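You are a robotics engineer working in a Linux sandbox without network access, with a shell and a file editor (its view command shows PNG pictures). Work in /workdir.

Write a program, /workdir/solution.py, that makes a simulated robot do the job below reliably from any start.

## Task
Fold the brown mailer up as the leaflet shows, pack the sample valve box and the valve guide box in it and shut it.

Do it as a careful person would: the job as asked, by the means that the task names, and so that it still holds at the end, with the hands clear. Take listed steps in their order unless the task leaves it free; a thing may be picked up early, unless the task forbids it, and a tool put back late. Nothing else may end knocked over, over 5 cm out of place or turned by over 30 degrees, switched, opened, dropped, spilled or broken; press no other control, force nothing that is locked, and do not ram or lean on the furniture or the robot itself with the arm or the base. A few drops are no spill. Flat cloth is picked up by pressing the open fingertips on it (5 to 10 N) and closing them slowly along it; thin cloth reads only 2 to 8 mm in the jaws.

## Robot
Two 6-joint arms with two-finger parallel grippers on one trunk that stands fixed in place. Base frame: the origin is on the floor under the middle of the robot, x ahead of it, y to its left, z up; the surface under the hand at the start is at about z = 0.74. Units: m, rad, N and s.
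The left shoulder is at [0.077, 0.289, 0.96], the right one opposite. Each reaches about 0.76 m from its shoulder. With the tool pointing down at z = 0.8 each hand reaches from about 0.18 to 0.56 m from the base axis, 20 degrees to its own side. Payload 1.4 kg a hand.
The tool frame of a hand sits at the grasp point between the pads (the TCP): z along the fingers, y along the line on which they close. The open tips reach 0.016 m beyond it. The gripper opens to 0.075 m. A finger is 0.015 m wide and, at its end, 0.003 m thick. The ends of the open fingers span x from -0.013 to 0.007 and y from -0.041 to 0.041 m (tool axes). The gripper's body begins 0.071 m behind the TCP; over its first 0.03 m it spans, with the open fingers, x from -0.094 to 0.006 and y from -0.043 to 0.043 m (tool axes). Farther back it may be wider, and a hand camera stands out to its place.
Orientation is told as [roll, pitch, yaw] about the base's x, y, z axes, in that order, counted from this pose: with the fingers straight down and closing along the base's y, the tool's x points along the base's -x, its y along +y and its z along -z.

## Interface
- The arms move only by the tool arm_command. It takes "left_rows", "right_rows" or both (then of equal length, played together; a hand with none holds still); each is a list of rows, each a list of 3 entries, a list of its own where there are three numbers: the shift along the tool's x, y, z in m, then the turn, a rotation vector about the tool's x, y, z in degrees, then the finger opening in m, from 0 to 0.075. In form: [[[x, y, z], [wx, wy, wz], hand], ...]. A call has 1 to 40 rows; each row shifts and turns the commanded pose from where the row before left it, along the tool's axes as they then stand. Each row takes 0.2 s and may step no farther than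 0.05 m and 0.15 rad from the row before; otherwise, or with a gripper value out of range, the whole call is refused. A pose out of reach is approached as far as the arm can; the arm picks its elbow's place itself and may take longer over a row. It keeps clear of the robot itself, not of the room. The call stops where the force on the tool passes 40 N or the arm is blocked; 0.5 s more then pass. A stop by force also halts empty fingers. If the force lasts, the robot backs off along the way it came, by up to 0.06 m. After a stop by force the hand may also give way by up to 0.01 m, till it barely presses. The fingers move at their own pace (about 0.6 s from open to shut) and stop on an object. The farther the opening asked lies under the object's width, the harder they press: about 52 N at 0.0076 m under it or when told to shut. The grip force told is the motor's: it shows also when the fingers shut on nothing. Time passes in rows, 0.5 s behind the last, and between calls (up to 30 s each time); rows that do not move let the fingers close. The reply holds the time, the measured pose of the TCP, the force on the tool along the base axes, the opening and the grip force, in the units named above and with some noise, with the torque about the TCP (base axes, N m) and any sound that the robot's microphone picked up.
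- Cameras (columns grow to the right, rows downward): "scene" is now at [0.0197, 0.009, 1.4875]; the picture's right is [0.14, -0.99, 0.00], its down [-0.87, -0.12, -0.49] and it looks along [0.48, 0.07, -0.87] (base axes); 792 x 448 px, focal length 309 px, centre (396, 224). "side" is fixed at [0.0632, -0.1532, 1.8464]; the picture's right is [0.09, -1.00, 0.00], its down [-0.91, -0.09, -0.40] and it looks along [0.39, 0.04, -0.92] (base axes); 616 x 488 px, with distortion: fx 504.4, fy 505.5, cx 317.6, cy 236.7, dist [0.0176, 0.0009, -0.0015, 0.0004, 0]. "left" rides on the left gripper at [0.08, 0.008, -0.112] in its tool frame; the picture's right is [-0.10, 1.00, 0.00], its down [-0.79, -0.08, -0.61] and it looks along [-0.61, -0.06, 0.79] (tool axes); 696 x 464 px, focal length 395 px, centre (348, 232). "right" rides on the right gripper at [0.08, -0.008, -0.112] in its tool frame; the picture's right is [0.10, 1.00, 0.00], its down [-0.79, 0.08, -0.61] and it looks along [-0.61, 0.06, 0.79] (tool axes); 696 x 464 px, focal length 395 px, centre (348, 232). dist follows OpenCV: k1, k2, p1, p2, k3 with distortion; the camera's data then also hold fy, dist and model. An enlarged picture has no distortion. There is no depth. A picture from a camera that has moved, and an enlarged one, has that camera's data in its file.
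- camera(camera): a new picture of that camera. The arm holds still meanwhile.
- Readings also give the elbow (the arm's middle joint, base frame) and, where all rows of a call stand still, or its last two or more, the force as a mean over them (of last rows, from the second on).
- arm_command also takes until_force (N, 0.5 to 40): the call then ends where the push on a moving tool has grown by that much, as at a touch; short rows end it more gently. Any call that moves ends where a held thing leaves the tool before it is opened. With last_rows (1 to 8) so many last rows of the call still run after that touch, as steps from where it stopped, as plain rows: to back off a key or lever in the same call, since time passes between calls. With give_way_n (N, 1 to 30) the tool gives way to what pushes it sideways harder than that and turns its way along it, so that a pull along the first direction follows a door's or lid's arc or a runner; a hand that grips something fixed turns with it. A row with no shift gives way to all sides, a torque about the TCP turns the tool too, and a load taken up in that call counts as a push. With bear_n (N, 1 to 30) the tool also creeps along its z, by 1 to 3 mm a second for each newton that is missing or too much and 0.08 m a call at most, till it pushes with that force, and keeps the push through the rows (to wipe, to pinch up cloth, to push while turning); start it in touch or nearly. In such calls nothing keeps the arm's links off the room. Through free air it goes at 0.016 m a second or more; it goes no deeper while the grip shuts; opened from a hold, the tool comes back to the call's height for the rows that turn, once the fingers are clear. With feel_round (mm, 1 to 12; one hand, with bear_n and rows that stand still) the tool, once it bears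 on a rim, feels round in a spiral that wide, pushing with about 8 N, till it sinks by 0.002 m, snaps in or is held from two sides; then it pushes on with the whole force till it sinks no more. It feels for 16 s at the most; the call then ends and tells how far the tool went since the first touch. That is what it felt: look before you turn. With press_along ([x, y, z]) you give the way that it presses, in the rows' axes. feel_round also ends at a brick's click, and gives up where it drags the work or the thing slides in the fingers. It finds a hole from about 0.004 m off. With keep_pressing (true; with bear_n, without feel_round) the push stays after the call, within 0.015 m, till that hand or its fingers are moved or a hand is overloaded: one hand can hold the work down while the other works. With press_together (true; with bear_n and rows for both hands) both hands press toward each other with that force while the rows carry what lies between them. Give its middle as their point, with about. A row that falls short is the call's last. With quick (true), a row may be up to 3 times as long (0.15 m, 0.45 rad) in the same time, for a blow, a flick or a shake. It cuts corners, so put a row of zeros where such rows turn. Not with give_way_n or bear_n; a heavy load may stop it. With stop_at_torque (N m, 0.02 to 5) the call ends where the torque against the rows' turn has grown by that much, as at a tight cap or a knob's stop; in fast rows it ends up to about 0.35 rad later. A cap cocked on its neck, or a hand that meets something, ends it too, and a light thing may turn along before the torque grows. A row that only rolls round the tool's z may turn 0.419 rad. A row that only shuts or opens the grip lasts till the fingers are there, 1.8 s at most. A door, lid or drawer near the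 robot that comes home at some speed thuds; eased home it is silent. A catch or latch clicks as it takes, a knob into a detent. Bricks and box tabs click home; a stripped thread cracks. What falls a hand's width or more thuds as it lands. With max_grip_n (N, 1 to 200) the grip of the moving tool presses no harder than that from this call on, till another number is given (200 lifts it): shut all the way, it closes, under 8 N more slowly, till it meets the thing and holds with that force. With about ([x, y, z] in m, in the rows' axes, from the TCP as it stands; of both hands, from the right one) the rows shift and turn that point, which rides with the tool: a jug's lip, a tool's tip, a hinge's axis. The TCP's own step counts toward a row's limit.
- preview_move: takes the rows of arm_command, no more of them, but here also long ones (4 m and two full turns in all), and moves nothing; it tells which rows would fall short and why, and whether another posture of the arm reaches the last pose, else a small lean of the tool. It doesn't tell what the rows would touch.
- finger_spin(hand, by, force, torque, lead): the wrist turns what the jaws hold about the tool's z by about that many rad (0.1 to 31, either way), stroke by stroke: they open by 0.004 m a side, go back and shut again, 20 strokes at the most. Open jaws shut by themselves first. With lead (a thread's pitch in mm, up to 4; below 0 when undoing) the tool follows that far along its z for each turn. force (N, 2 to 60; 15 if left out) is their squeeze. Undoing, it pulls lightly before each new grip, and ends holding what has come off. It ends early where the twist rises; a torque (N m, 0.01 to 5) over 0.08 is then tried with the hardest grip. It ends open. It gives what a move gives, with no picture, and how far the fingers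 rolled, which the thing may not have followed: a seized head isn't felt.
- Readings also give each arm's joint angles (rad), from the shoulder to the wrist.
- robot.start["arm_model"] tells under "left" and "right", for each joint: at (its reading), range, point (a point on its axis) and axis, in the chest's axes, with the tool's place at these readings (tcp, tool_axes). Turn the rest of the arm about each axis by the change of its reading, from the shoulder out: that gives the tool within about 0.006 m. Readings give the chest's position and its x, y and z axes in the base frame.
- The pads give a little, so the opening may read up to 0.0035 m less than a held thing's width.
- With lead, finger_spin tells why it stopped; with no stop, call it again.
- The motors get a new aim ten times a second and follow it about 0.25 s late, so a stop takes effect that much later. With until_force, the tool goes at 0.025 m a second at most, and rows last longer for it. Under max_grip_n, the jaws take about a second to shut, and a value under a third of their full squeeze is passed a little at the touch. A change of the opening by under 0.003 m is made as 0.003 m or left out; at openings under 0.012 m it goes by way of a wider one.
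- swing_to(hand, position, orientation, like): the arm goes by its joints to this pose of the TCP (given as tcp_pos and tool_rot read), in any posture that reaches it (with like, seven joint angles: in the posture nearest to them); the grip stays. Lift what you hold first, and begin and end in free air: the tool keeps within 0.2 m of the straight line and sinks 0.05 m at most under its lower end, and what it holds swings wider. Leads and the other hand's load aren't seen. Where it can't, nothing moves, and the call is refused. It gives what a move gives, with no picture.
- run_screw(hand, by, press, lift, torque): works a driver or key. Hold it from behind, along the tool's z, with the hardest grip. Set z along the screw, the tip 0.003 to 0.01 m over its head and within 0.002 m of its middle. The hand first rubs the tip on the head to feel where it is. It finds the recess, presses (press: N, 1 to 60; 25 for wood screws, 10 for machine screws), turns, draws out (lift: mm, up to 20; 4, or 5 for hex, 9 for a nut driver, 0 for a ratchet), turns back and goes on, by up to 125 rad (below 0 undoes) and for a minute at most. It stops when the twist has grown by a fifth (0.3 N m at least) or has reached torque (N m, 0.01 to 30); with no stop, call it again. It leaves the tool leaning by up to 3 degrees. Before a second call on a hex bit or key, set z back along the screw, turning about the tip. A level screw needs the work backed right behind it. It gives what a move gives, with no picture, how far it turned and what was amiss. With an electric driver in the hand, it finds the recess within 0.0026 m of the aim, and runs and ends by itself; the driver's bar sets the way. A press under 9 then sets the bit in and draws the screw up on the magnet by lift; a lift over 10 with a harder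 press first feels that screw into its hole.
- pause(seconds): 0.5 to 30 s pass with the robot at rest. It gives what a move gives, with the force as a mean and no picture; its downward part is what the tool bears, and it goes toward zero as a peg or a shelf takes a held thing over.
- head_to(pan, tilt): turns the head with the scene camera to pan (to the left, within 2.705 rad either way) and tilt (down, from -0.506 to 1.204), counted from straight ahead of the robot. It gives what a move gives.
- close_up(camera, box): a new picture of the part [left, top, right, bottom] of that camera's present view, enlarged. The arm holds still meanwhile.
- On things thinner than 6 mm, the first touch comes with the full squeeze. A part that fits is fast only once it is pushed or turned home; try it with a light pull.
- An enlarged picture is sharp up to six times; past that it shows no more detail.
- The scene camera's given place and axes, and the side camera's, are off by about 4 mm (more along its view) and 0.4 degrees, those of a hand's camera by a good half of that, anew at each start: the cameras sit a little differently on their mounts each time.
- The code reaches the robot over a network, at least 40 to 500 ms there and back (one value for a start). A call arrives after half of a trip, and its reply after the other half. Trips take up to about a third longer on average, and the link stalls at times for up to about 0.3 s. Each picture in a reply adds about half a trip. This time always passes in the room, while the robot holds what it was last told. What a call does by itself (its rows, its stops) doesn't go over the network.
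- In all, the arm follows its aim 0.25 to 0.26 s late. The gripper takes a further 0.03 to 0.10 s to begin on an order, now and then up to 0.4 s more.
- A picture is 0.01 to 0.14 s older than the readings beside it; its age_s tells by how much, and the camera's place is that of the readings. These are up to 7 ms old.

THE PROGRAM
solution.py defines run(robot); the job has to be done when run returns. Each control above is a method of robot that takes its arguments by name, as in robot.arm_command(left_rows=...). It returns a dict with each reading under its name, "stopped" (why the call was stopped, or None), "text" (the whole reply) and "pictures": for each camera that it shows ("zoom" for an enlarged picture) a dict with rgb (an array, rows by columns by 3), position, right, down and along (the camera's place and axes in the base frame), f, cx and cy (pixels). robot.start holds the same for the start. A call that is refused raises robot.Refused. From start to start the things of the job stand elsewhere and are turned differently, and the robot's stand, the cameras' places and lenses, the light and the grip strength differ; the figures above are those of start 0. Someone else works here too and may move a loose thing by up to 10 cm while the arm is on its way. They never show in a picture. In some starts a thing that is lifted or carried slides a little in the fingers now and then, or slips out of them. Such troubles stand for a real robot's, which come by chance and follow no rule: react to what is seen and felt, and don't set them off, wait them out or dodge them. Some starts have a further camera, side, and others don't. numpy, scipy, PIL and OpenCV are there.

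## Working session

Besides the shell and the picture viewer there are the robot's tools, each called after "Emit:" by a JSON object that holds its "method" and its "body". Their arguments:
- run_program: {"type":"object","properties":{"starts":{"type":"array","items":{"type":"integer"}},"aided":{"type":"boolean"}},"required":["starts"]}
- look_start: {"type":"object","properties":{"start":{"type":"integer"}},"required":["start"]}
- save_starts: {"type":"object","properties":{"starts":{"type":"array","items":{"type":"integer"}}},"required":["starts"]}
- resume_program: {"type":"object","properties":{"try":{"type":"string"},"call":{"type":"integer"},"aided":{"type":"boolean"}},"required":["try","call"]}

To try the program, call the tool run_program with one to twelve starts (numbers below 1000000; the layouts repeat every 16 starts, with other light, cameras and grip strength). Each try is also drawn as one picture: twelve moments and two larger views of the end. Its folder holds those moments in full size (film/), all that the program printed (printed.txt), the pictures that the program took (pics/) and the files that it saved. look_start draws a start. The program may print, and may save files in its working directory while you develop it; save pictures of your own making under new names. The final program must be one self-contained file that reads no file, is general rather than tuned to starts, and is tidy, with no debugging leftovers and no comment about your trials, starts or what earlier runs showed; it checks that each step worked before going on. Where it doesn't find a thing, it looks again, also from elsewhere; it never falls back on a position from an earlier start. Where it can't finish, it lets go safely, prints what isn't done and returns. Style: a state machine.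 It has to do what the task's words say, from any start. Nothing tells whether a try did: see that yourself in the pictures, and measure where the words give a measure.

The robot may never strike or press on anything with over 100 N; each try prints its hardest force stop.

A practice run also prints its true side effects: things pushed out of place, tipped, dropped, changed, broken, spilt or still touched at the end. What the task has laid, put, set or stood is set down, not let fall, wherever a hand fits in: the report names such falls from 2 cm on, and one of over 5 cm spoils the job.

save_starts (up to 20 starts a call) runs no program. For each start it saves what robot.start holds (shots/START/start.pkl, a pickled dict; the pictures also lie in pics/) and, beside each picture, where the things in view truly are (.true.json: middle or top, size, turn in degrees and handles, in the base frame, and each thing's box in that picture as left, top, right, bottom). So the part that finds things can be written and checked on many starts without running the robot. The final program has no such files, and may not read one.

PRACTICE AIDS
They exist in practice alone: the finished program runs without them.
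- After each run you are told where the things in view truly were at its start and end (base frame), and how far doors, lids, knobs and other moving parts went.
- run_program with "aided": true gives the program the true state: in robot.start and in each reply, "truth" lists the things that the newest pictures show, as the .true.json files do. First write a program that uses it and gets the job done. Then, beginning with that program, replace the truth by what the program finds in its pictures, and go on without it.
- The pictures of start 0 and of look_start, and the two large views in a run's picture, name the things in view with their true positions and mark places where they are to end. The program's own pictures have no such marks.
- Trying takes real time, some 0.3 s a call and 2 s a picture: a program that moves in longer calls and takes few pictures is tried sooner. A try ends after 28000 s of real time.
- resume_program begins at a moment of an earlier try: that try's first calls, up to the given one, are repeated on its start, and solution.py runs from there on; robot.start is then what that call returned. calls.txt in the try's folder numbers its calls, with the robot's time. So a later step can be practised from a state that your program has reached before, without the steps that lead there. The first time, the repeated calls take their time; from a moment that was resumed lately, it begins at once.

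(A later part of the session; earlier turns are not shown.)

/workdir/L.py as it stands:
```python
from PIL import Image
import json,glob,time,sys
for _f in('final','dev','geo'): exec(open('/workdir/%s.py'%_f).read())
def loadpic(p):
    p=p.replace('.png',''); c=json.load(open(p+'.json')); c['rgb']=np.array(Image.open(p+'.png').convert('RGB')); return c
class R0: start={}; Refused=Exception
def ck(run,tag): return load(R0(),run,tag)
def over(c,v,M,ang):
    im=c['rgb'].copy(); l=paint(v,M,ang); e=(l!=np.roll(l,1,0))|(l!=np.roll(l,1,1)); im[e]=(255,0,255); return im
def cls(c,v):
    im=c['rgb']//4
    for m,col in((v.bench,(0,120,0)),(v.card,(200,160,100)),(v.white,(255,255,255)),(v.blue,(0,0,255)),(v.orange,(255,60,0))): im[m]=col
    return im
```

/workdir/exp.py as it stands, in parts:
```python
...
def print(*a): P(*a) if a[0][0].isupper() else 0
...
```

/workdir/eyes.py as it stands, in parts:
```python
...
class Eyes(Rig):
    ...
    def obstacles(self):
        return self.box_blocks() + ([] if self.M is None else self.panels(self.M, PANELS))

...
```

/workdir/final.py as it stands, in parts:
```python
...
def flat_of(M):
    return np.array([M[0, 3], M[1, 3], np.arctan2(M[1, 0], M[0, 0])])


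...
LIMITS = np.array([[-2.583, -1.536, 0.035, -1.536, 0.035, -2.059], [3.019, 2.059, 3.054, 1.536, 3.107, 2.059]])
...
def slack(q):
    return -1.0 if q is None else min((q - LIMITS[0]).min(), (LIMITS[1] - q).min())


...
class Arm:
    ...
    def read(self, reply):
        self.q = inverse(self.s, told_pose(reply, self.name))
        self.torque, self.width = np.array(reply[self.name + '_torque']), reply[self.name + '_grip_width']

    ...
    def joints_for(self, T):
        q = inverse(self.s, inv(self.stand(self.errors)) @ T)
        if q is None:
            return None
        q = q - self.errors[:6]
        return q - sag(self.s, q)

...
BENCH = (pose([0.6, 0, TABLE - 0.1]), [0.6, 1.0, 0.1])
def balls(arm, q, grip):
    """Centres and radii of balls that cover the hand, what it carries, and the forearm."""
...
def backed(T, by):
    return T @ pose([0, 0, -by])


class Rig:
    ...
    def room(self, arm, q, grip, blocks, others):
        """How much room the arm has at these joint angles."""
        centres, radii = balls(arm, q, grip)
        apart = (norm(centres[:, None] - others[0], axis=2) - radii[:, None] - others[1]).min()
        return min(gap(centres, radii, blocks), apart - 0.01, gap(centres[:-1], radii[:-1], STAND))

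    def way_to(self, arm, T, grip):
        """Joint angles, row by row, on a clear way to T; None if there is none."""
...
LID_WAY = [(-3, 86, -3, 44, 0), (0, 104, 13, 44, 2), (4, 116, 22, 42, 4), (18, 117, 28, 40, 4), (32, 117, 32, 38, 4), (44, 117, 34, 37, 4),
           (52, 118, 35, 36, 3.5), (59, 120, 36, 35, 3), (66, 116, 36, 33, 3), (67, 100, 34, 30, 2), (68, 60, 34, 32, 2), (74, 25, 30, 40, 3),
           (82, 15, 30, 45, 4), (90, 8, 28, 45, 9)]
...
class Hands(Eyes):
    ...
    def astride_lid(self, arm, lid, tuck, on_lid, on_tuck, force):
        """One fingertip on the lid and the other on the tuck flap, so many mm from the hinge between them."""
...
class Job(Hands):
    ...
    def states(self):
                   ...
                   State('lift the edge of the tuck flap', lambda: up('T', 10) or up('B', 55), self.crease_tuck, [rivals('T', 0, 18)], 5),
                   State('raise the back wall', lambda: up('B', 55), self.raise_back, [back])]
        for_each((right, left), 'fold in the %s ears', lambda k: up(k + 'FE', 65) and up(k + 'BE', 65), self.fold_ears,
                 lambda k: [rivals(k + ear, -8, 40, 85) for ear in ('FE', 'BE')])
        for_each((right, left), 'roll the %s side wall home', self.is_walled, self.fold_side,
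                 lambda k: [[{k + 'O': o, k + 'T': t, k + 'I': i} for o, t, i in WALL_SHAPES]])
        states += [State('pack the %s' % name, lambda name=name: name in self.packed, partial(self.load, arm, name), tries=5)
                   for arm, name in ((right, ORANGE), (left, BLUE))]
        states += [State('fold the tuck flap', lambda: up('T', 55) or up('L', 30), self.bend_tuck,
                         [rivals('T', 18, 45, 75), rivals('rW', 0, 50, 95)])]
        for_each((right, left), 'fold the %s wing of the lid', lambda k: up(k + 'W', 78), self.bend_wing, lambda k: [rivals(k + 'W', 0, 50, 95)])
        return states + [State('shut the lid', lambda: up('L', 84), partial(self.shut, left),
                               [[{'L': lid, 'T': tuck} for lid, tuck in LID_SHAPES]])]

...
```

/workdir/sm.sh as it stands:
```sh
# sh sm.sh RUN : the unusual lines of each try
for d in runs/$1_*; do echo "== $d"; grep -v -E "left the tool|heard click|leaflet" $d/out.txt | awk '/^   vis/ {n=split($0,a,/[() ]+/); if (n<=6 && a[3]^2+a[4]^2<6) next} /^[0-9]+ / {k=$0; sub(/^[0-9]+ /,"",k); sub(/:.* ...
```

Emit:
{"method": "run_program", "body": {"starts": [210,211,212,213,214,215,216,217], "aided": false}}

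```text
start 210: the program ran to its end; ended at 1337 s after 546 calls; force stops 0; side effects: none; picture: runs/063_start210/film.png
truly, at the start (base frame, m): brown mailer middle [0.381, 0.063, 0.741], turned -63.0 degrees; sample valve box middle [0.395, 0.394, 0.757], turned 124.0 degrees; brown mailer inside top [0.385, 0.065, 0.743], turned -63.0 degrees; valve guide box middle [0.493, -0.234, 0.75], turned 101.0 degrees; brown mailer left inner wall middle [0.293, 0.236, 0.741], turned to 0.0 degrees (shut 90.0, open 0.0); brown mailer left wall top middle [0.309, 0.205, 0.741], turned to 0.0 degrees (shut 90.0, open 0.0); brown mailer left outer wall middle [0.324, 0.174, 0.741], turned to -0.0 degrees (shut 90.0, open 0.0); brown mailer left back ear middle [0.406, 0.205, 0.741], turned to 0.0 degrees (shut 90.0, open 0.0); brown mailer left front ear middle [0.252, 0.126, 0.741], turned to -0.0 degrees (shut 90.0, open 0.0); brown mailer left lid wing middle [0.489, 0.236, 0.741], turned to 0.0 degrees (shut 90.0, open 0.0); brown mailer back wall middle [0.46, 0.103, 0.741], turned to -0.0 degrees (shut 90.0, open 0.0); brown mailer front wall middle [0.303, 0.023, 0.741], turned to 0.0 degrees (shut 90.0, open 0.0); brown mailer lid middle [0.537, 0.142, 0.741], turned to -0.0 degrees (shut 90.0, open 0.0); brown mailer tuck flap middle [0.61, 0.18, 0.741], turned to -0.0 degrees (shut 90.0, open 0.0); brown mailer right back ear middle [0.511, 0.0, 0.741], turned to 0.0 degrees (shut 90.0, open 0.0); brown mailer right outer wall middle [0.438, -0.049, 0.741], turned to -0.0 degrees (shut 90.0, open 0.0)
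truly, at the end (base frame, m): brown mailer middle [0.357, 0.006, 0.741], turned -90.0 degrees; sample valve box middle [0.338, 0.007, 0.76], turned 91.0 degrees; brown mailer inside top [0.361, 0.006, 0.743], turned -90.0 degrees; valve guide box middle [0.387, -0.012, 0.753], turned -90.0 degrees; brown mailer left wall top middle [0.357, 0.096, 0.805], turned to 89.4 degrees (shut 90.0, open 0.0)
truly, parts that move: brown mailer left inner wall turns from 90 (shut) to 0 (open) degrees: 0 at the start, 0 to 105.1 on the way, 90 at the end; brown mailer left wall top turns from 90 (shut) to 0 (open) degrees: 0 at the start, 0 to 90.3 on the way, 89.4 at the end; brown mailer left outer wall turns from 90 (shut) to 0 (open) degrees: -0 at the start, -0.9 to 90.4 on the way, 89.6 at the end; brown mailer left back ear turns from 90 (shut) to 0 (open) degrees: 0 at the start, -17.4 to 152.9 on the way, 89.5 at the end; brown mailer left front ear turns from 90 (shut) to 0 (open) degrees: -0 at the start, -24 to 145.2 on the way, 89.5 at the end; brown mailer left lid wing turns from 90 (shut) to 0 (open) degrees: 0 at the start, 0 to 157.3 on the way, 94 at the end; brown mailer back wall turns from 90 (shut) to 0 (open) degrees: -0 at the start, -0 to 144 on the way, 91.2 at the end; brown mailer front wall turns from 90 (shut) to 0 (open) degrees: 0 at the start, 0 to 145.1 on the way, 89.2 at the end

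start 211: the program ran to its end; ended at 1180 s after 550 calls; force stops 0; side effects: none; picture: runs/063_start211/film.png
truly, at the start (base frame, m): brown mailer middle [0.282, 0.046, 0.741], turned -86.0 degrees; sample valve box middle [0.536, 0.305, 0.757], turned 127.0 degrees; brown mailer inside top [0.286, 0.046, 0.743], turned -86.0 degrees; valve guide box middle [0.46, -0.167, 0.75], turned -13.0 degrees; leaflet middle [0.682, -0.322, 0.873], turned -100.0 degrees; brown mailer left inner wall middle [0.268, 0.24, 0.741], turned to 0.0 degrees (shut 90.0, open 0.0); brown mailer right inner wall middle [0.295, -0.147, 0.741], turned to 0.0 degrees (shut 90.0, open 0.0); brown mailer left wall top middle [0.271, 0.206, 0.741], turned to 0.0 degrees (shut 90.0, open 0.0); brown mailer right wall top middle [0.293, -0.113, 0.741], turned to 0.0 degrees (shut 90.0, open 0.0); brown mailer left outer wall middle [0.273, 0.171, 0.741], turned to -0.0 degrees (shut 90.0, open 0.0)
truly, at the end (base frame, m): brown mailer middle [0.371, 0.021, 0.741], turned -90.0 degrees; sample valve box middle [0.35, 0.019, 0.76], turned 91.0 degrees; brown mailer inside top [0.375, 0.021, 0.743], turned -90.0 degrees; valve guide box middle [0.399, -0.002, 0.753], turned 89.0 degrees; brown mailer left wall top middle [0.37, 0.111, 0.805], turned to 89.5 degrees (shut 90.0, open 0.0)
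truly, parts that move: brown mailer left inner wall turns from 90 (shut) to 0 (open) degrees: 0 at the start, 0 to 98.2 on the way, 89.9 at the end; brown mailer right inner wall turns from 90 (shut) to 0 (open) degrees: 0 at the start, -0.1 to 105.2 on the way, 90.6 at the end; brown mailer left wall top turns from 90 (shut) to 0 (open) degrees: 0 at the start, 0 to 89.6 on the way, 89.5 at the end; brown mailer right wall top turns from 90 (shut) to 0 (open) degrees: 0 at the start, -0.2 to 89.6 on the way, 88.7 at the end; brown mailer left outer wall turns from 90 (shut) to 0 (open) degrees: -0 at the start, -0 to 90.4 on the way, 89.6 at the end; brown mailer left back ear turns from 90 (shut) to 0 (open) degrees: 0 at the start, -16.9 to 143.2 on the way, 89.5 at the end; brown mailer left front ear turns from 90 (shut) to 0 (open) degrees: -0 at the start, -24.4 to 150.4 on the way, 89.5 at the end; brown mailer back wall turns from 90 (shut) to 0 (open) degrees: -0 at the start, -0.1 to 143.8 on the way, 91.2 at the end

start 212: the program ran to its end; ended at 1154 s after 510 calls; force stops 0; side effects: none; picture: runs/063_start212/film.png
truly, at the start (base frame, m): brown mailer middle [0.426, -0.085, 0.741], turned -56.0 degrees; sample valve box middle [0.669, 0.147, 0.757], turned 160.0 degrees; brown mailer inside top [0.43, -0.083, 0.743], turned -56.0 degrees; valve guide box middle [0.477, -0.324, 0.75], turned -16.0 degrees; brown mailer left inner wall middle [0.318, 0.076, 0.741], turned to 0.0 degrees (shut 90.0, open 0.0); brown mailer right front ear middle [0.419, -0.229, 0.741], turned to -0.0 degrees (shut 90.0, open 0.0); brown mailer left wall top middle [0.337, 0.047, 0.741], turned to 0.0 degrees (shut 90.0, open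 0.0); brown mailer left back ear middle [0.434, 0.059, 0.741], turned to 0.0 degrees (shut 90.0, open 0.0); brown mailer left lid wing middle [0.512, 0.1, 0.741], turned to 0.0 degrees (shut 90.0, open 0.0)
truly, at the end (base frame, m): brown mailer middle [0.381, 0.011, 0.741], turned -93.0 degrees; sample valve box middle [0.361, 0.01, 0.76], turned 88.0 degrees; brown mailer inside top [0.385, 0.011, 0.743], turned -93.0 degrees; valve guide box middle [0.408, -0.016, 0.753], turned 86.0 degrees; brown mailer left wall top middle [0.385, 0.101, 0.805], turned to 89.3 degrees (shut 90.0, open 0.0)
truly, parts that move: brown mailer left inner wall turns from 90 (shut) to 0 (open) degrees: 0 at the start, 0 to 109.2 on the way, 90 at the end; brown mailer right front ear turns from 90 (shut) to 0 (open) degrees: -0 at the start, -27.6 to 151.3 on the way, 89.5 at the end; brown mailer left wall top turns from 90 (shut) to 0 (open) degrees: 0 at the start, 0 to 90.5 on the way, 89.3 at the end; brown mailer left back ear turns from 90 (shut) to 0 (open) degrees: 0 at the start, -20.7 to 147.9 on the way, 89.5 at the end; brown mailer left lid wing turns from 90 (shut) to 0 (open) degrees: 0 at the start, 0 to 153.8 on the way, 91.8 at the end; brown mailer right inner wall turns from 90 (shut) to 0 (open) degrees: 0 at the start, 0 to 104.1 on the way, 89.7 at the end; brown mailer left outer wall turns from 90 (shut) to 0 (open) degrees: -0 at the start, -0.1 to 90.4 on the way, 89.6 at the end; brown mailer left front ear turns from 90 (shut) to 0 (open) degrees: -0 at the start, -27.6 to 150.3 on the way, 89.5 at the end

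start 213: the program ran to its end; ended at 1171 s after 527 calls; force stops 0; side effects: none; picture: runs/063_start213/film.png
truly, at the start (base frame, m): brown mailer middle [0.41, -0.05, 0.741], turned -72.0 degrees; sample valve box middle [0.256, 0.089, 0.757], turned 73.0 degrees; brown mailer inside top [0.414, -0.049, 0.743], turned -72.0 degrees; valve guide box middle [0.455, -0.38, 0.75], turned 31.0 degrees; brown mailer left front ear middle [0.293, 0.033, 0.741], turned to -0.0 degrees (shut 90.0, open 0.0); brown mailer left outer wall middle [0.372, 0.069, 0.741], turned to -0.0 degrees (shut 90.0, open 0.0); brown mailer left wall top middle [0.362, 0.102, 0.741], turned to 0.0 degrees (shut 90.0, open 0.0); brown mailer left inner wall middle [0.352, 0.135, 0.741], turned to 0.0 degrees (shut 90.0, open 0.0); brown mailer front wall middle [0.326, -0.077, 0.741], turned to 0.0 degrees (shut 90.0, open 0.0); brown mailer left back ear middle [0.458, 0.086, 0.741], turned to 0.0 degrees (shut 90.0, open 0.0); brown mailer back wall middle [0.494, -0.024, 0.741], turned to -0.0 degrees (shut 90.0, open 0.0); brown mailer right front ear middle [0.362, -0.186, 0.741], turned to -0.0 degrees (shut 90.0, open 0.0); brown mailer right outer wall middle [0.448, -0.169, 0.741], turned to -0.0 degrees (shut 90.0, open 0.0); brown mailer left lid wing middle [0.545, 0.103, 0.741], turned to 0.0 degrees (shut 90.0, open 0.0); brown mailer right wall top middle [0.458, -0.203, 0.741], turned to 0.0 degrees (shut 90.0, open 0.0); brown mailer lid middle [0.576, 0.002, 0.741], turned to -0.0 degrees (shut 90.0, open 0.0)
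truly, at the end (base frame, m): brown mailer middle [0.371, 0.006, 0.741], turned -89.0 degrees; sample valve box middle [0.349, 0.003, 0.76], turned -89.0 degrees; brown mailer inside top [0.375, 0.006, 0.743], turned -89.0 degrees; valve guide box middle [0.399, -0.014, 0.753], turned 90.0 degrees; brown mailer left wall top middle [0.37, 0.096, 0.805], turned to 89.4 degrees (shut 90.0, open 0.0)
truly, parts that move: brown mailer left front ear turns from 90 (shut) to 0 (open) degrees: -0 at the start, -19 to 153.9 on the way, 89.5 at the end; brown mailer left outer wall turns from 90 (shut) to 0 (open) degrees: -0 at the start, -0 to 90.4 on the way, 89.6 at the end; brown mailer left wall top turns from 90 (shut) to 0 (open) degrees: 0 at the start, 0 to 89.5 on the way, 89.4 at the end; brown mailer left inner wall turns from 90 (shut) to 0 (open) degrees: 0 at the start, 0 to 108.4 on the way, 89.9 at the end; brown mailer front wall turns from 90 (shut) to 0 (open) degrees: 0 at the start, 0 to 143.3 on the way, 89.2 at the end; brown mailer left back ear turns from 90 (shut) to 0 (open) degrees: 0 at the start, -18.8 to 142 on the way, 89.5 at the end; brown mailer back wall turns from 90 (shut) to 0 (open) degrees: -0 at the start, -0.1 to 144.5 on the way, 91.2 at the end; brown mailer right front ear turns from 90 (shut) to 0 (open) degrees: -0 at the start, -19 to 146.9 on the way, 89.5 at the end

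start 214: the program ran to its end; ended at 1267 s after 554 calls; force stops 0; side effects: none; picture: runs/063_start214/film.png
truly, at the start (base frame, m): brown mailer middle [0.441, 0.103, 0.741], turned -87.0 degrees; sample valve box middle [0.578, 0.281, 0.757], turned -176.0 degrees; brown mailer inside top [0.445, 0.103, 0.743], turned -87.0 degrees; valve guide box middle [0.533, -0.207, 0.75], turned 33.0 degrees; brown mailer left inner wall middle [0.431, 0.297, 0.741], turned to 0.0 degrees (shut 90.0, open 0.0); brown mailer left front ear middle [0.349, 0.213, 0.741], turned to -0.0 degrees (shut 90.0, open 0.0); brown mailer left wall top middle [0.433, 0.262, 0.741], turned to 0.0 degrees (shut 90.0, open 0.0); brown mailer left outer wall middle [0.435, 0.228, 0.741], turned to -0.0 degrees (shut 90.0, open 0.0)
truly, at the end (base frame, m): brown mailer middle [0.366, 0.005, 0.741], turned -88.0 degrees; sample valve box middle [0.345, 0.003, 0.76], turned 93.0 degrees; brown mailer inside top [0.37, 0.005, 0.743], turned -88.0 degrees; valve guide box middle [0.394, -0.015, 0.753], turned 92.0 degrees; brown mailer left wall top middle [0.364, 0.096, 0.805], turned to 88.6 degrees (shut 90.0, open 0.0)
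truly, parts that move: brown mailer left inner wall turns from 90 (shut) to 0 (open) degrees: 0 at the start, 0 to 104.1 on the way, 90.7 at the end; brown mailer left front ear turns from 90 (shut) to 0 (open) degrees: -0 at the start, -26.8 to 149.8 on the way, 89.5 at the end; brown mailer left wall top turns from 90 (shut) to 0 (open) degrees: 0 at the start, 0 to 89.4 on the way, 88.6 at the end; brown mailer left outer wall turns from 90 (shut) to 0 (open) degrees: -0 at the start, -0.3 to 90.4 on the way, 89.6 at the end; brown mailer left back ear turns from 90 (shut) to 0 (open) degrees: 0 at the start, -18.8 to 150.5 on the way, 89.5 at the end; brown mailer front wall turns from 90 (shut) to 0 (open) degrees: 0 at the start, 0 to 146.1 on the way, 89.2 at the end; brown mailer back wall turns from 90 (shut) to 0 (open) degrees: -0 at the start, -0 to 144.5 on the way, 91.2 at the end; brown mailer right front ear turns from 90 (shut) to 0 (open) degrees: -0 at the start, -26.8 to 147.4 on the way, 89.5 at the end

start 215: the program ran to its end; ended at 1148 s after 523 calls; force stops 0; side effects: none; picture: runs/063_start215/film.png
truly, at the start (base frame, m): brown mailer middle [0.39, 0.144, 0.741], turned -69.0 degrees; sample valve box middle [0.395, 0.434, 0.757], turned -119.0 degrees; brown mailer inside top [0.394, 0.145, 0.743], turned -69.0 degrees; valve guide box middle [0.361, -0.266, 0.75], turned 99.0 degrees; brown mailer right front ear middle [0.35, 0.006, 0.741], turned to -0.0 degrees (shut 90.0, open 0.0); brown mailer left outer wall middle [0.346, 0.261, 0.741], turned to -0.0 degrees (shut 90.0, open 0.0); brown mailer left wall top middle [0.333, 0.293, 0.741], turned to 0.0 degrees (shut 90.0, open 0.0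); brown mailer front wall middle [0.308, 0.113, 0.741], turned to 0.0 degrees (shut 90.0, open 0.0); brown mailer left inner wall middle [0.321, 0.325, 0.741], turned to 0.0 degrees (shut 90.0, open 0.0); brown mailer left back ear middle [0.43, 0.282, 0.741], turned to 0.0 degrees (shut 90.0, open 0.0); brown mailer left front ear middle [0.268, 0.221, 0.741], turned to -0.0 degrees (shut 90.0, open 0.0); brown mailer right outer wall middle [0.435, 0.027, 0.741], turned to -0.0 degrees (shut 90.0, open 0.0); brown mailer right wall top middle [0.447, -0.005, 0.741], turned to 0.0 degrees (shut 90.0, open 0.0); brown mailer back wall middle [0.473, 0.175, 0.741], turned to -0.0 degrees (shut 90.0, open 0.0); brown mailer right inner wall middle [0.459, -0.037, 0.741], turned to 0.0 degrees (shut 90.0, open 0.0); brown mailer left lid wing middle [0.516, 0.305, 0.741], turned to 0.0 degrees (shut 90.0, open 0.0)
truly, at the end (base frame, m): brown mailer middle [0.375, 0.004, 0.741], turned -93.0 degrees; sample valve box middle [0.355, 0.003, 0.76], turned 87.0 degrees; brown mailer inside top [0.379, 0.003, 0.743], turned -93.0 degrees; valve guide box middle [0.403, -0.021, 0.753], turned 86.0 degrees; brown mailer left wall top middle [0.38, 0.094, 0.804], turned to 91.2 degrees (shut 90.0, open 0.0); brown mailer left lid wing middle [0.415, 0.082, 0.861], turned to 93.8 degrees (shut 90.0, open 0.0)
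truly, parts that move: brown mailer right front ear turns from 90 (shut) to 0 (open) degrees: -0 at the start, -25.6 to 150.8 on the way, 89.5 at the end; brown mailer left outer wall turns from 90 (shut) to 0 (open) degrees: -0 at the start, -0 to 90.4 on the way, 89.6 at the end; brown mailer left wall top turns from 90 (shut) to 0 (open) degrees: 0 at the start, 0 to 91.4 on the way, 91.2 at the end; brown mailer front wall turns from 90 (shut) to 0 (open) degrees: 0 at the start, 0 to 145.7 on the way, 90.1 at the end; brown mailer left inner wall turns from 90 (shut) to 0 (open) degrees: 0 at the start, 0 to 109.3 on the way, 88.2 at the end; brown mailer left back ear turns from 90 (shut) to 0 (open) degrees: 0 at the start, -17.7 to 144.6 on the way, 89.5 at the end; brown mailer left front ear turns from 90 (shut) to 0 (open) degrees: -0 at the start, -25.6 to 152.9 on the way, 89.5 at the end; brown mailer right outer wall turns from 90 (shut) to 0 (open) degrees: -0 at the start, -0 to 90.4 on the way, 89.6 at the end

start 216: the program ran to its end; ended at 1297 s after 540 calls; force stops 1, the hardest at 40 N; side effects: none; picture: runs/063_start216/film.png
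truly, at the start (base frame, m): brown mailer middle [0.345, 0.128, 0.741], turned 149.0 degrees; sample valve box middle [0.356, 0.435, 0.757], turned -161.0 degrees; brown mailer inside top [0.343, 0.124, 0.743], turned 149.0 degrees; valve guide box middle [0.296, -0.176, 0.75], turned -48.0 degrees; brown mailer lid middle [0.256, -0.022, 0.741], turned to -0.0 degrees (shut 90.0, open 0.0); brown mailer back wall middle [0.3, 0.052, 0.741], turned to -0.0 degrees (shut 90.0, open 0.0); brown mailer tuck flap middle [0.214, -0.093, 0.741], turned to -0.0 degrees (shut 90.0, open 0.0); brown mailer left lid wing middle [0.346, -0.076, 0.741], turned to 0.0 degrees (shut 90.0, open 0.0); brown mailer right lid wing middle [0.165, 0.031, 0.741], turned to 0.0 degrees (shut 90.0, open 0.0); brown mailer left back ear middle [0.4, -0.005, 0.741], turned to 0.0 degrees (shut 90.0, open 0.0); brown mailer right back ear middle [0.202, 0.112, 0.741], turned to 0.0 degrees (shut 90.0, open 0.0); brown mailer left outer wall middle [0.453, 0.064, 0.741], turned to -0.0 degrees (shut 90.0, open 0.0); brown mailer right outer wall middle [0.238, 0.192, 0.741], turned to -0.0 degrees (shut 90.0, open 0.0); brown mailer left wall top middle [0.483, 0.046, 0.741], turned to 0.0 degrees (shut 90.0, open 0.0); brown mailer right wall top middle [0.208, 0.21, 0.741], turned to 0.0 degrees (shut 90.0, open 0.0); brown mailer front wall middle [0.39, 0.203, 0.741], turned to 0.0 degrees (shut 90.0, open 0.0)
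truly, at the end (base frame, m): brown mailer middle [0.386, 0.011, 0.741], turned -90.0 degrees; sample valve box middle [0.364, 0.012, 0.76], turned -90.0 degrees; brown mailer inside top [0.39, 0.011, 0.743], turned -90.0 degrees; valve guide box middle [0.413, -0.012, 0.753], turned 89.0 degrees; brown mailer left wall top middle [0.386, 0.101, 0.805], turned to 88.7 degrees (shut 90.0, open 0.0); brown mailer left lid wing middle [0.422, 0.092, 0.861], turned to 93.1 degrees (shut 90.0, open 0.0)
truly, parts that move: brown mailer lid turns from 90 (shut) to 0 (open) degrees: -0 at the start, -3.1 to 2.2 on the way, -1.4 at the end; brown mailer back wall turns from 90 (shut) to 0 (open) degrees: -0 at the start, -0 to 144.6 on the way, 89.2 at the end; brown mailer tuck flap turns from 90 (shut) to 0 (open) degrees: -0 at the start, -0 to 127.7 on the way, 76.1 at the end; brown mailer left lid wing turns from 90 (shut) to 0 (open) degrees: 0 at the start, 0 to 155.7 on the way, 93.1 at the end; brown mailer right lid wing turns from 90 (shut) to 0 (open) degrees: 0 at the start, 0 to 160.2 on the way, 95.7 at the end; brown mailer left back ear turns from 90 (shut) to 0 (open) degrees: 0 at the start, -19.1 to 152.6 on the way, 89.5 at the end; brown mailer right back ear turns from 90 (shut) to 0 (open) degrees: 0 at the start, -19.1 to 143.7 on the way, 89.5 at the end; brown mailer left outer wall turns from 90 (shut) to 0 (open) degrees: -0 at the start, -0 to 90.4 on the way, 89.6 at the end

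start 217: the program ran to its end; ended at 1189 s after 540 calls; force stops 1, the hardest at 40 N; side effects: none; picture: runs/063_start217/film.png
truly, at the start (base frame, m): brown mailer middle [0.433, 0.045, 0.741], turned -58.0 degrees; sample valve box middle [0.431, 0.348, 0.757], turned 109.0 degrees; brown mailer inside top [0.436, 0.048, 0.743], turned -58.0 degrees; valve guide box middle [0.335, -0.307, 0.75], turned 174.0 degrees; brown mailer front wall middle [0.358, -0.001, 0.741], turned to 0.0 degrees (shut 90.0, open 0.0); brown mailer right front ear middle [0.42, -0.098, 0.741], turned to -0.0 degrees (shut 90.0, open 0.0); brown mailer left front ear middle [0.298, 0.097, 0.741], turned to -0.0 degrees (shut 90.0, open 0.0); brown mailer right outer wall middle [0.499, -0.061, 0.741], turned to -0.0 degrees (shut 90.0, open 0.0); brown mailer left outer wall middle [0.367, 0.152, 0.741], turned to -0.0 degrees (shut 90.0, open 0.0); brown mailer right wall top middle [0.517, -0.09, 0.741], turned to 0.0 degrees (shut 90.0, open 0.0); brown mailer left wall top middle [0.348, 0.181, 0.741], turned to 0.0 degrees (shut 90.0, open 0.0); brown mailer right inner wall middle [0.535, -0.119, 0.741], turned to 0.0 degrees (shut 90.0, open 0.0); brown mailer left inner wall middle [0.33, 0.21, 0.741], turned to 0.0 degrees (shut 90.0, open 0.0); brown mailer back wall middle [0.508, 0.092, 0.741], turned to -0.0 degrees (shut 90.0, open 0.0); brown mailer right back ear middle [0.567, -0.006, 0.741], turned to 0.0 degrees (shut 90.0, open 0.0); brown mailer left back ear middle [0.445, 0.189, 0.741], turned to 0.0 degrees (shut 90.0, open 0.0)
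truly, at the end (base frame, m): brown mailer middle [0.383, 0.009, 0.741], turned -92.0 degrees; sample valve box middle [0.361, 0.009, 0.76], turned -91.0 degrees; brown mailer inside top [0.387, 0.009, 0.743], turned -92.0 degrees; valve guide box middle [0.409, -0.013, 0.753], turned -93.0 degrees; leaflet middle [0.649, -0.345, 0.873], turned -107.0 degrees; brown mailer left wall top middle [0.386, 0.1, 0.804], turned to 90.6 degrees (shut 90.0, open 0.0); brown mailer left lid wing middle [0.422, 0.089, 0.861], turned to 92.3 degrees (shut 90.0, open 0.0)
truly, parts that move: brown mailer front wall turns from 90 (shut) to 0 (open) degrees: 0 at the start, 0 to 145.8 on the way, 89.7 at the end; brown mailer right front ear turns from 90 (shut) to 0 (open) degrees: -0 at the start, -26.1 to 151.6 on the way, 89.5 at the end; brown mailer left front ear turns from 90 (shut) to 0 (open) degrees: -0 at the start, -26.1 to 152.9 on the way, 89.5 at the end; brown mailer right outer wall turns from 90 (shut) to 0 (open) degrees: -0 at the start, -0 to 90.4 on the way, 89.6 at the end; brown mailer left outer wall turns from 90 (shut) to 0 (open) degrees: -0 at the start, -0 to 90.4 on the way, 89.6 at the end; brown mailer right wall top turns from 90 (shut) to 0 (open) degrees: 0 at the start, -0.3 to 90.5 on the way, 90.2 at the end; brown mailer left wall top turns from 90 (shut) to 0 (open) degrees: 0 at the start, 0 to 91 on the way, 90.6 at the end; brown mailer right inner wall turns from 90 (shut) to 0 (open) degrees: 0 at the start, 0 to 106.8 on the way, 89.1 at the end
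```

```bash
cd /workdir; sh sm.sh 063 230
```

```text
== runs/063_start210
106 bring the mailer within reac:  (345 31 -5) t233
117 bring the mailer within reac:  (348 24 -2) t263
   lid L=95 T=90 
520 shut the lid: L=95 T=90 (361 8 -90) t1336
The mailer is folded, packed and shut.
== runs/063_start211
105 bring the mailer within reac:  (308 31 -12) t199
116 bring the mailer within reac:  (333 22 -4) t227
431 pack the sample valve box:  (374 10 -91) t971
   lid L=96 T=90 
525 shut the lid: L=96 T=90 (363 13 -89) t1180
The mailer is folded, packed and shut.
== runs/063_start212
104 bring the mailer within reac:  (351 24 -3) t216
  BROKE 495 the left arm finds no clear way shut<approach<travel
   lid L=5 T=72 
495 shut the lid: T=72 (383 13 -93) t1124
  BROKE 500 the left arm finds no clear way shut<approach<travel
   lid L=4 T=73 
500 shut the lid:  (383 12 -93) t1139
  BROKE 505 the left arm finds no clear way shut<approach<travel
   lid L=5 T=73 
505 shut the lid:  (383 12 -93) t1153
Not done: shut the lid
== runs/063_start213
104 bring the mailer within reac:  (345 28 -4) t210
   lid L=96 T=90 
498 shut the lid: L=96 T=90 (371 12 -89) t1171
The mailer is folded, packed and shut.
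== runs/063_start214
  BROKE 57 the sample valve box is no longer where it was seen park<carry<take_box
51 put the sample valve box asi:  (443 109 -87) t105
  BROKE 68 the sample valve box is no longer where it was seen park<carry<take_box
62 put the sample valve box asi:  (443 109 -87) t121
73 put the sample valve box asi:  (443 109 -87) t153
128 bring the mailer within reac:  (347 32 -4) t258
  BROKE 266 a move was cut short: row 39 (row 39: the arm is stretched; short by 0.021 m and 0.035 rad) place<turn_tray<pinch<approach
265 bring the mailer within reac:  (347 20 -4) t571
271 bring the mailer within reac: T=21 (370 9 -91) t607
409 pack the valve guide box:  (375 11 -90) t991
   lid L=96 T=90 
527 shut the lid: L=96 T=90 (368 12 -89) t1266
The mailer is folded, packed and shut.
== runs/063_start215
105 bring the mailer within reac:  (346 35 -6) t203
118 bring the mailer within reac:  (348 27 -3) t231
  BROKE 508 the left arm finds no clear way shut<approach<travel
   lid L=3 T=72 
508 shut the lid:  (376 14 -93) t1121
  BROKE 513 the left arm finds no clear way shut<approach<travel
   lid L=3 T=74 
513 shut the lid:  (376 14 -93) t1135
  BROKE 518 the left arm finds no clear way shut<approach<travel
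   lid L=3 T=74 
518 shut the lid:  (376 14 -93) t1148
Not done: shut the lid
== runs/063_start216
  ~ 98 slide_blank stopped in row 3 (left hand) the force on the tool passed its limit at 40 N (the readings
  BROKE 98 a move was cut short: stopped in row 3 (left hand): the force on the tool passed its limit at 40 N (the readings are from after th place<slide_blank<move<follow
92 bring the mailer within reac:  (340 131 145) t188
108 bring the mailer within reac:  (392 53 67) t229
121 bring the mailer within reac:  (380 11 27) t263
132 bring the mailer within reac:  (359 11 9) t292
144 bring the mailer within reac:  (356 15 4) t326
   approach pinch<hold_front 0.05
  BROKE 525 the left arm finds no clear way shut<approach<travel
   lid L=3 T=74 
525 shut the lid:  (382 15 -91) t1268
  BROKE 530 the left arm finds no clear way shut<approach<travel
   lid L=3 T=75 
530 shut the lid:  (382 15 -91) t1282
  BROKE 535 the left arm finds no clear way shut<approach<travel
   lid L=3 T=73 
535 shut the lid:  (382 15 -91) t1296
Not done: shut the lid
== runs/063_start217
105 bring the mailer within reac:  (350 33 -5) t218
118 bring the mailer within reac:  (349 28 -3) t247
  ~ 422 set_down<carry<pack stopped in row 2 (right hand) the force on the tool passed its limit at 40 N (the readings
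  BROKE 422 a move was cut short: stopped in row 2 (right hand): the force on the tool passed its limit at 40 N (the readings are from after t load<pack<carry<set_down
404 pack the valve guide box:  (381 11 -91) t947
428 pack the valve guide box:  (381 11 -91) t947
  BROKE 525 the left arm finds no clear way shut<approach<travel
   lid L=3 T=78 
525 shut the lid:  (385 13 -92) t1162
  BROKE 530 the left arm finds no clear way shut<approach<travel
   lid L=3 T=78 
530 shut the lid:  (385 13 -92) t1175
  BROKE 535 the left arm finds no clear way shut<approach<travel
   lid L=3 T=78 
535 shut the lid:  (385 13 -92) t1189
Not done: shut the lid
```

```bash
cd /workdir; cat > t13.py <<'F'
exec(open('/workdir/L.py').read())
for run,n in (('063_start212',495),('063_start215',508),('063_start216',525),('063_start217',525),('063_start210',520),('063_start211',525),('063_start213',498),('063_start214',527),('062_start203',520),('062_start205',522)):
    g=ck(run,n); arm=g.left; way=[g.astride_lid(arm,*r) for r in LID_WAY]
    T=backed(way[0].pose,0.03); q=arm.joints_for(T)
    other=g.right; others, blocks = balls(other, other.q, other.width), [BENCH, g.leaflet] + g.obstacles()
    print(run[9:],np.round(flat_of(g.M)*[1e3,1e3,57.3]),'B%.0f L%.0f T%.0f'%tuple(g.angles[k] for k in 'BLT'),None if q is None else (np.round(q,2),round(slack(q),3),round(g.room(arm,q,way[0].grip,blocks,others),3)),np.round([slack(arm.joints_for(w.pose)) for w in way],2), g.way_to(arm,T,way[0].grip) is not None)
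print(LIMITS)
F
python3 t13.py | sed 's/np.float64//g'; for s in 212 215 216 217; do grep -E "^[0-9]+ " runs/063_start$s/out.txt | tail -14 | head -12 | sed 's/:.*(/ (/' | awk '{printf "%s ", $0} END {print ""}' | sed 's/fold the//g; s/ t[0-9]*//g'; done
```

```text
212 [383.  12. -92.] B87 L3 T75 (array([ 0.53,  0.88,  0.63,  1.56,  1.13, -1.04]), (-0.025), (0.03)) [0.13 0.23 0.35 0.57 0.81 1.06 1.   0.88 0.81 0.91 0.99 0.83 0.94 1.07] False
215 [376.  14. -93.] B87 L3 T73 (array([ 0.54,  0.88,  0.63,  1.57,  1.13, -1.01]), (-0.033), (0.028)) [0.12 0.22 0.34 0.56 0.79 1.05 1.02 0.9  0.83 0.93 0.98 0.82 0.93 1.07] False
216 [382.  15. -91.] B87 L2 T75 (array([ 0.51,  0.88,  0.63,  1.57,  1.14, -0.94]), (-0.03), (0.029)) [0.12 0.23 0.34 0.56 0.8  1.05 1.02 0.9  0.83 0.93 0.98 0.82 0.93 1.07] False
217 [385.  13. -92.] B87 L3 T79 (array([ 0.5 ,  0.95,  0.51,  1.65,  1.1 , -1.01]), (-0.11), (0.032)) [0.07 0.18 0.3  0.53 0.77 1.03 1.03 0.91 0.84 0.94 0.95 0.79 0.91 1.04] False
210 [368.   6. -91.] B88 L2 T75 (array([ 0.58,  0.64,  1.03,  1.27,  1.16, -0.92]), (0.263), (0.028)) [0.38 0.46 0.56 0.75 0.96 1.04 0.9  0.8  0.74 0.82 1.04 1.   1.04 0.95] True
211 [375.   9. -91.] B87 L2 T74 (array([ 0.52,  0.83,  0.71,  1.52,  1.15, -1.07]), (0.021), (0.028)) [0.16 0.26 0.37 0.58 0.82 1.07 1.   0.88 0.82 0.91 1.   0.84 0.95 1.06] True
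213 [382.   7. -92.] B87 L3 T74 (array([ 0.54,  0.82,  0.71,  1.47,  1.08, -1.04]), (0.068), (0.029)) [0.21 0.31 0.42 0.63 0.86 1.11 1.   0.88 0.81 0.91 1.04 0.89 1.   1.06] True
214 [374.   9. -91.] B87 L3 T76 (array([ 0.57,  0.79,  0.78,  1.46,  1.18, -0.98]), (0.08), (0.031)) [0.21 0.31 0.41 0.62 0.84 1.09 1.   0.89 0.82 0.91 1.02 0.88 0.99 1.05] True
203 [367.  15. -93.] B87 L4 T74 (array([ 0.52,  0.8 ,  0.76,  1.51,  1.12, -1.01]), (0.022), (0.03)) [0.16 0.26 0.36 0.58 0.81 1.06 0.96 0.85 0.78 0.88 0.99 0.83 0.94 1.03] True
205 [364.   8. -92.] B89 L-0 T77 (array([ 0.57,  0.55,  1.16,  1.21,  1.16, -0.95]), (0.328), (0.027)) [0.44 0.52 0.61 0.79 1.   0.97 0.84 0.73 0.67 0.76 0.97 1.04 0.97 0.89] True
[[-2.583 -1.536  0.035 -1.536  0.035 -2.059]
 [ 3.019  2.059  3.054  1.536  3.107  2.059]]
205 lifthe edge ofheuck fl (352 15 -3) 219 raisehe back wall (354 15 -2) 239 bringhe mailer within reac (374 10 -91) 249 fold inhe right ears (374 10 -91) 278 fold inhe left ears (376 10 -91) 306 rollhe right side wall hom (380 14 -90) 341 rollhe left side wall home (379 13 -92) 376 packhe valve guide box (381 13 -92) 403 packhe sample valve box (380 12 -92) 428 uck flap (381 13 -92) 466  left wing ofhe li (383 12 -92) 495 shuthe lid (383 13 -93) 
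221 lifthe edge ofheuck fl (348 17 -3) 234 raisehe back wall (348 14 -2) 254 bringhe mailer within reac (370 11 -91) 264 fold inhe right ears (371 13 -91) 287 fold inhe left ears (373 11 -91) 315 rollhe right side wall hom (375 15 -90) 349 rollhe left side wall home (375 16 -91) 387 packhe valve guide box (376 16 -91) 413 packhe sample valve box (374 15 -92) 438 uck flap (377 15 -92) 478  left wing ofhe li (376 14 -93) 508 shuthe lid (376 14 -93) 
249 lifthe edge ofheuck fl (356 3 4) 263 raisehe back wall (358 2 4) 284 bringhe mailer within reac (374 13 -91) 297 fold inhe right ears (376 17 -91) 322 fold inhe left ears (375 17 -90) 346 rollhe right side wall hom (377 22 -89) 378 rollhe left side wall home (378 17 -90) 410 packhe valve guide box (378 17 -90) 433 packhe sample valve box (377 16 -91) 459 uck flap (382 15 -91) 497  left wing ofhe li (382 15 -91) 525 shuthe lid (382 15 -91) 
242 raisehe back wall (349 23 -3) 261 bringhe mailer within reac (371 9 -91) 275 fold inhe right ears (373 9 -91) 302 fold inhe left ears (377 8 -91) 328 rollhe right side wall hom (381 12 -91) 368 rollhe left side wall home (382 11 -91) 404 packhe valve guide box (381 11 -91) 428 packhe valve guide box (381 11 -91) 431 packhe sample valve box (380 10 -92) 457 uck flap (383 13 -92) 496  left wing ofhe li (385 13 -92) 525 shuthe lid (385 13 -92) 
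```

```bash
cd /workdir; cat runs/063_start214/out.txt | cut -c1-200 | head -40; cat runs/063_start217/out.txt | sed -n '/roll the left/,/fold the tuck/p' | cut -c1-250;  cat runs/063_start211/out.txt | sed -n '/roll the left/,/fold the tuck/p' | cut -c1-250; grep -c "left the tool" runs/063_*/out.txt; grep "left the tool" runs/063_*/out.txt | grep -E "carry|set_down" | cut -c1-200
```

```text
   leaflet [ 0.815 -0.346 -0.2  ] 0.23 []
0 find the mailer and the two :  (443 109 -87) t7
14 get to know the left arm:  (443 109 -87) t45
32 get to know the right arm:  (443 109 -87) t88
  BROKE 57 the sample valve box is no longer where it was seen park<carry<take_box
51 put the sample valve box asi:  (443 109 -87) t105
  BROKE 68 the sample valve box is no longer where it was seen park<carry<take_box
62 put the sample valve box asi:  (443 109 -87) t121
73 put the sample valve box asi:  (443 109 -87) t153
94 put the valve guide box asid:  (443 109 -87) t187
115 bring the mailer within reac:  (343 63 -18) t227
128 bring the mailer within reac:  (347 32 -4) t258
141 get to know the left arm wel:  (347 32 -4) t313
170 get to know the right arm we:  (347 32 -4) t367
199 crease the front wall: F=15 (347 32 -4) t400
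213 raise the front wall: F=86 rFE=-8 lFE=-8 (348 31 -4) t459
232 lift the edge of the tuck fl: T=18 (346 21 -4) t488
246 raise the back wall: B=86 rBE=-8 lBE=-8 (345 20 -4) t547
  BROKE 266 a move was cut short: row 39 (row 39: the arm is stretched; short by 0.021 m and 0.035 rad) place<turn_tray<pinch<approach
265 bring the mailer within reac:  (347 20 -4) t571
271 bring the mailer within reac: T=21 (370 9 -91) t607
281 fold in the right ears: B=72 rFE=89 rBE=89 (369 10 -91) t688
302 fold in the left ears: lFE=92 lBE=91 (369 11 -90) t771
  ~ 353 latch heard click, click
326 roll the right side wall hom: B=87 rO=89 rT=90 rI=90 (374 15 -89) t849
  ~ 380 roll_side stopped in row 8 (left hand) the held thing left the tool; the commanded pose is now the 
  ~ 383 latch heard click, click
362 roll the left side wall home: lO=90 lT=90 lI=90 (373 11 -90) t922
  ~ 404 travel<carry<pack stopped in row 2 (right hand) the held thing left the tool; the commanded pose is now the 
  BROKE 404 a move was cut short: stopped in row 2 (right hand): the held thing left the tool; the commanded pose is now the measured one load<pack<carry<approach
394 pack the valve guide box:  (374 11 -90) t945
409 pack the valve guide box:  (375 11 -90) t991
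432 pack the sample valve box:  (374 11 -91) t1046
461 fold the tuck flap: T=77 rW=99 (375 8 -90) t1132
497 fold the left wing of the li: lW=95 (374 9 -91) t1202
  ~ 536 shut stopped in row 2 (left hand) the held thing left the tool; the commanded pose is now the 
  ~ 538 shut stopped in row 2 (left hand) the held thing left the tool; the commanded pose is now the 
   lid L=96 T=90 
527 shut the lid: L=96 T=90 (368 12 -89) t1266
The mailer is folded, packed and shut.
368 roll the left side wall home: lO=90 lT=90 lI=90 (382 11 -91) t899
  ~ 422 set_down<carry<pack stopped in row 2 (right hand) the force on the tool passed its limit at 40 N (the readings
  BROKE 422 a move was cut short: stopped in row 2 (right hand): the force on the tool passed its limit at 40 N (the readings are from after t load<pack<carry<set_down
404 pack the valve guide box:  (381 11 -91) t947
428 pack the valve guide box:  (381 11 -91) t947
431 pack the sample valve box:  (380 10 -92) t993
457 fold the tuck flap: T=79 rW=97 (383 13 -92) t1080
354 roll the left side wall home: lO=90 lT=90 lI=90 (375 11 -90) t848
390 pack the valve guide box:  (375 11 -90) t899
  ~ 426 travel<carry<pack stopped in row 7 (left hand) the held thing left the tool; the commanded pose is now the 
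  BROKE 426 a move was cut short: stopped in row 7 (left hand): the held thing left the tool; the commanded pose is now the measured one load<pack<carry<approach
415 pack the sample valve box:  (375 11 -90) t923
431 pack the sample valve box:  (374 10 -91) t971
456 fold the tuck flap: T=74 rW=98 (375 9 -91) t1055
runs/063_start210/out.txt:3
runs/063_start211/out.txt:3
runs/063_start212/out.txt:0
runs/063_start213/out.txt:7
runs/063_start214/out.txt:5
runs/063_start215/out.txt:1
runs/063_start216/out.txt:0
runs/063_start217/out.txt:4
runs/063_start211/out.txt:  ~ 426 travel<carry<pack stopped in row 7 (left hand) the held thing left the tool; the commanded pose is now the 
runs/063_start211/out.txt:  BROKE 426 a move was cut short: stopped in row 7 (left hand): the held thing left the tool; the commanded pose is now the measured one load<pack<carry<approach
runs/063_start214/out.txt:  ~ 404 travel<carry<pack stopped in row 2 (right hand) the held thing left the tool; the commanded pose is now the 
runs/063_start214/out.txt:  BROKE 404 a move was cut short: stopped in row 2 (right hand): the held thing left the tool; the commanded pose is now the measured one load<pack<carry<approach
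```

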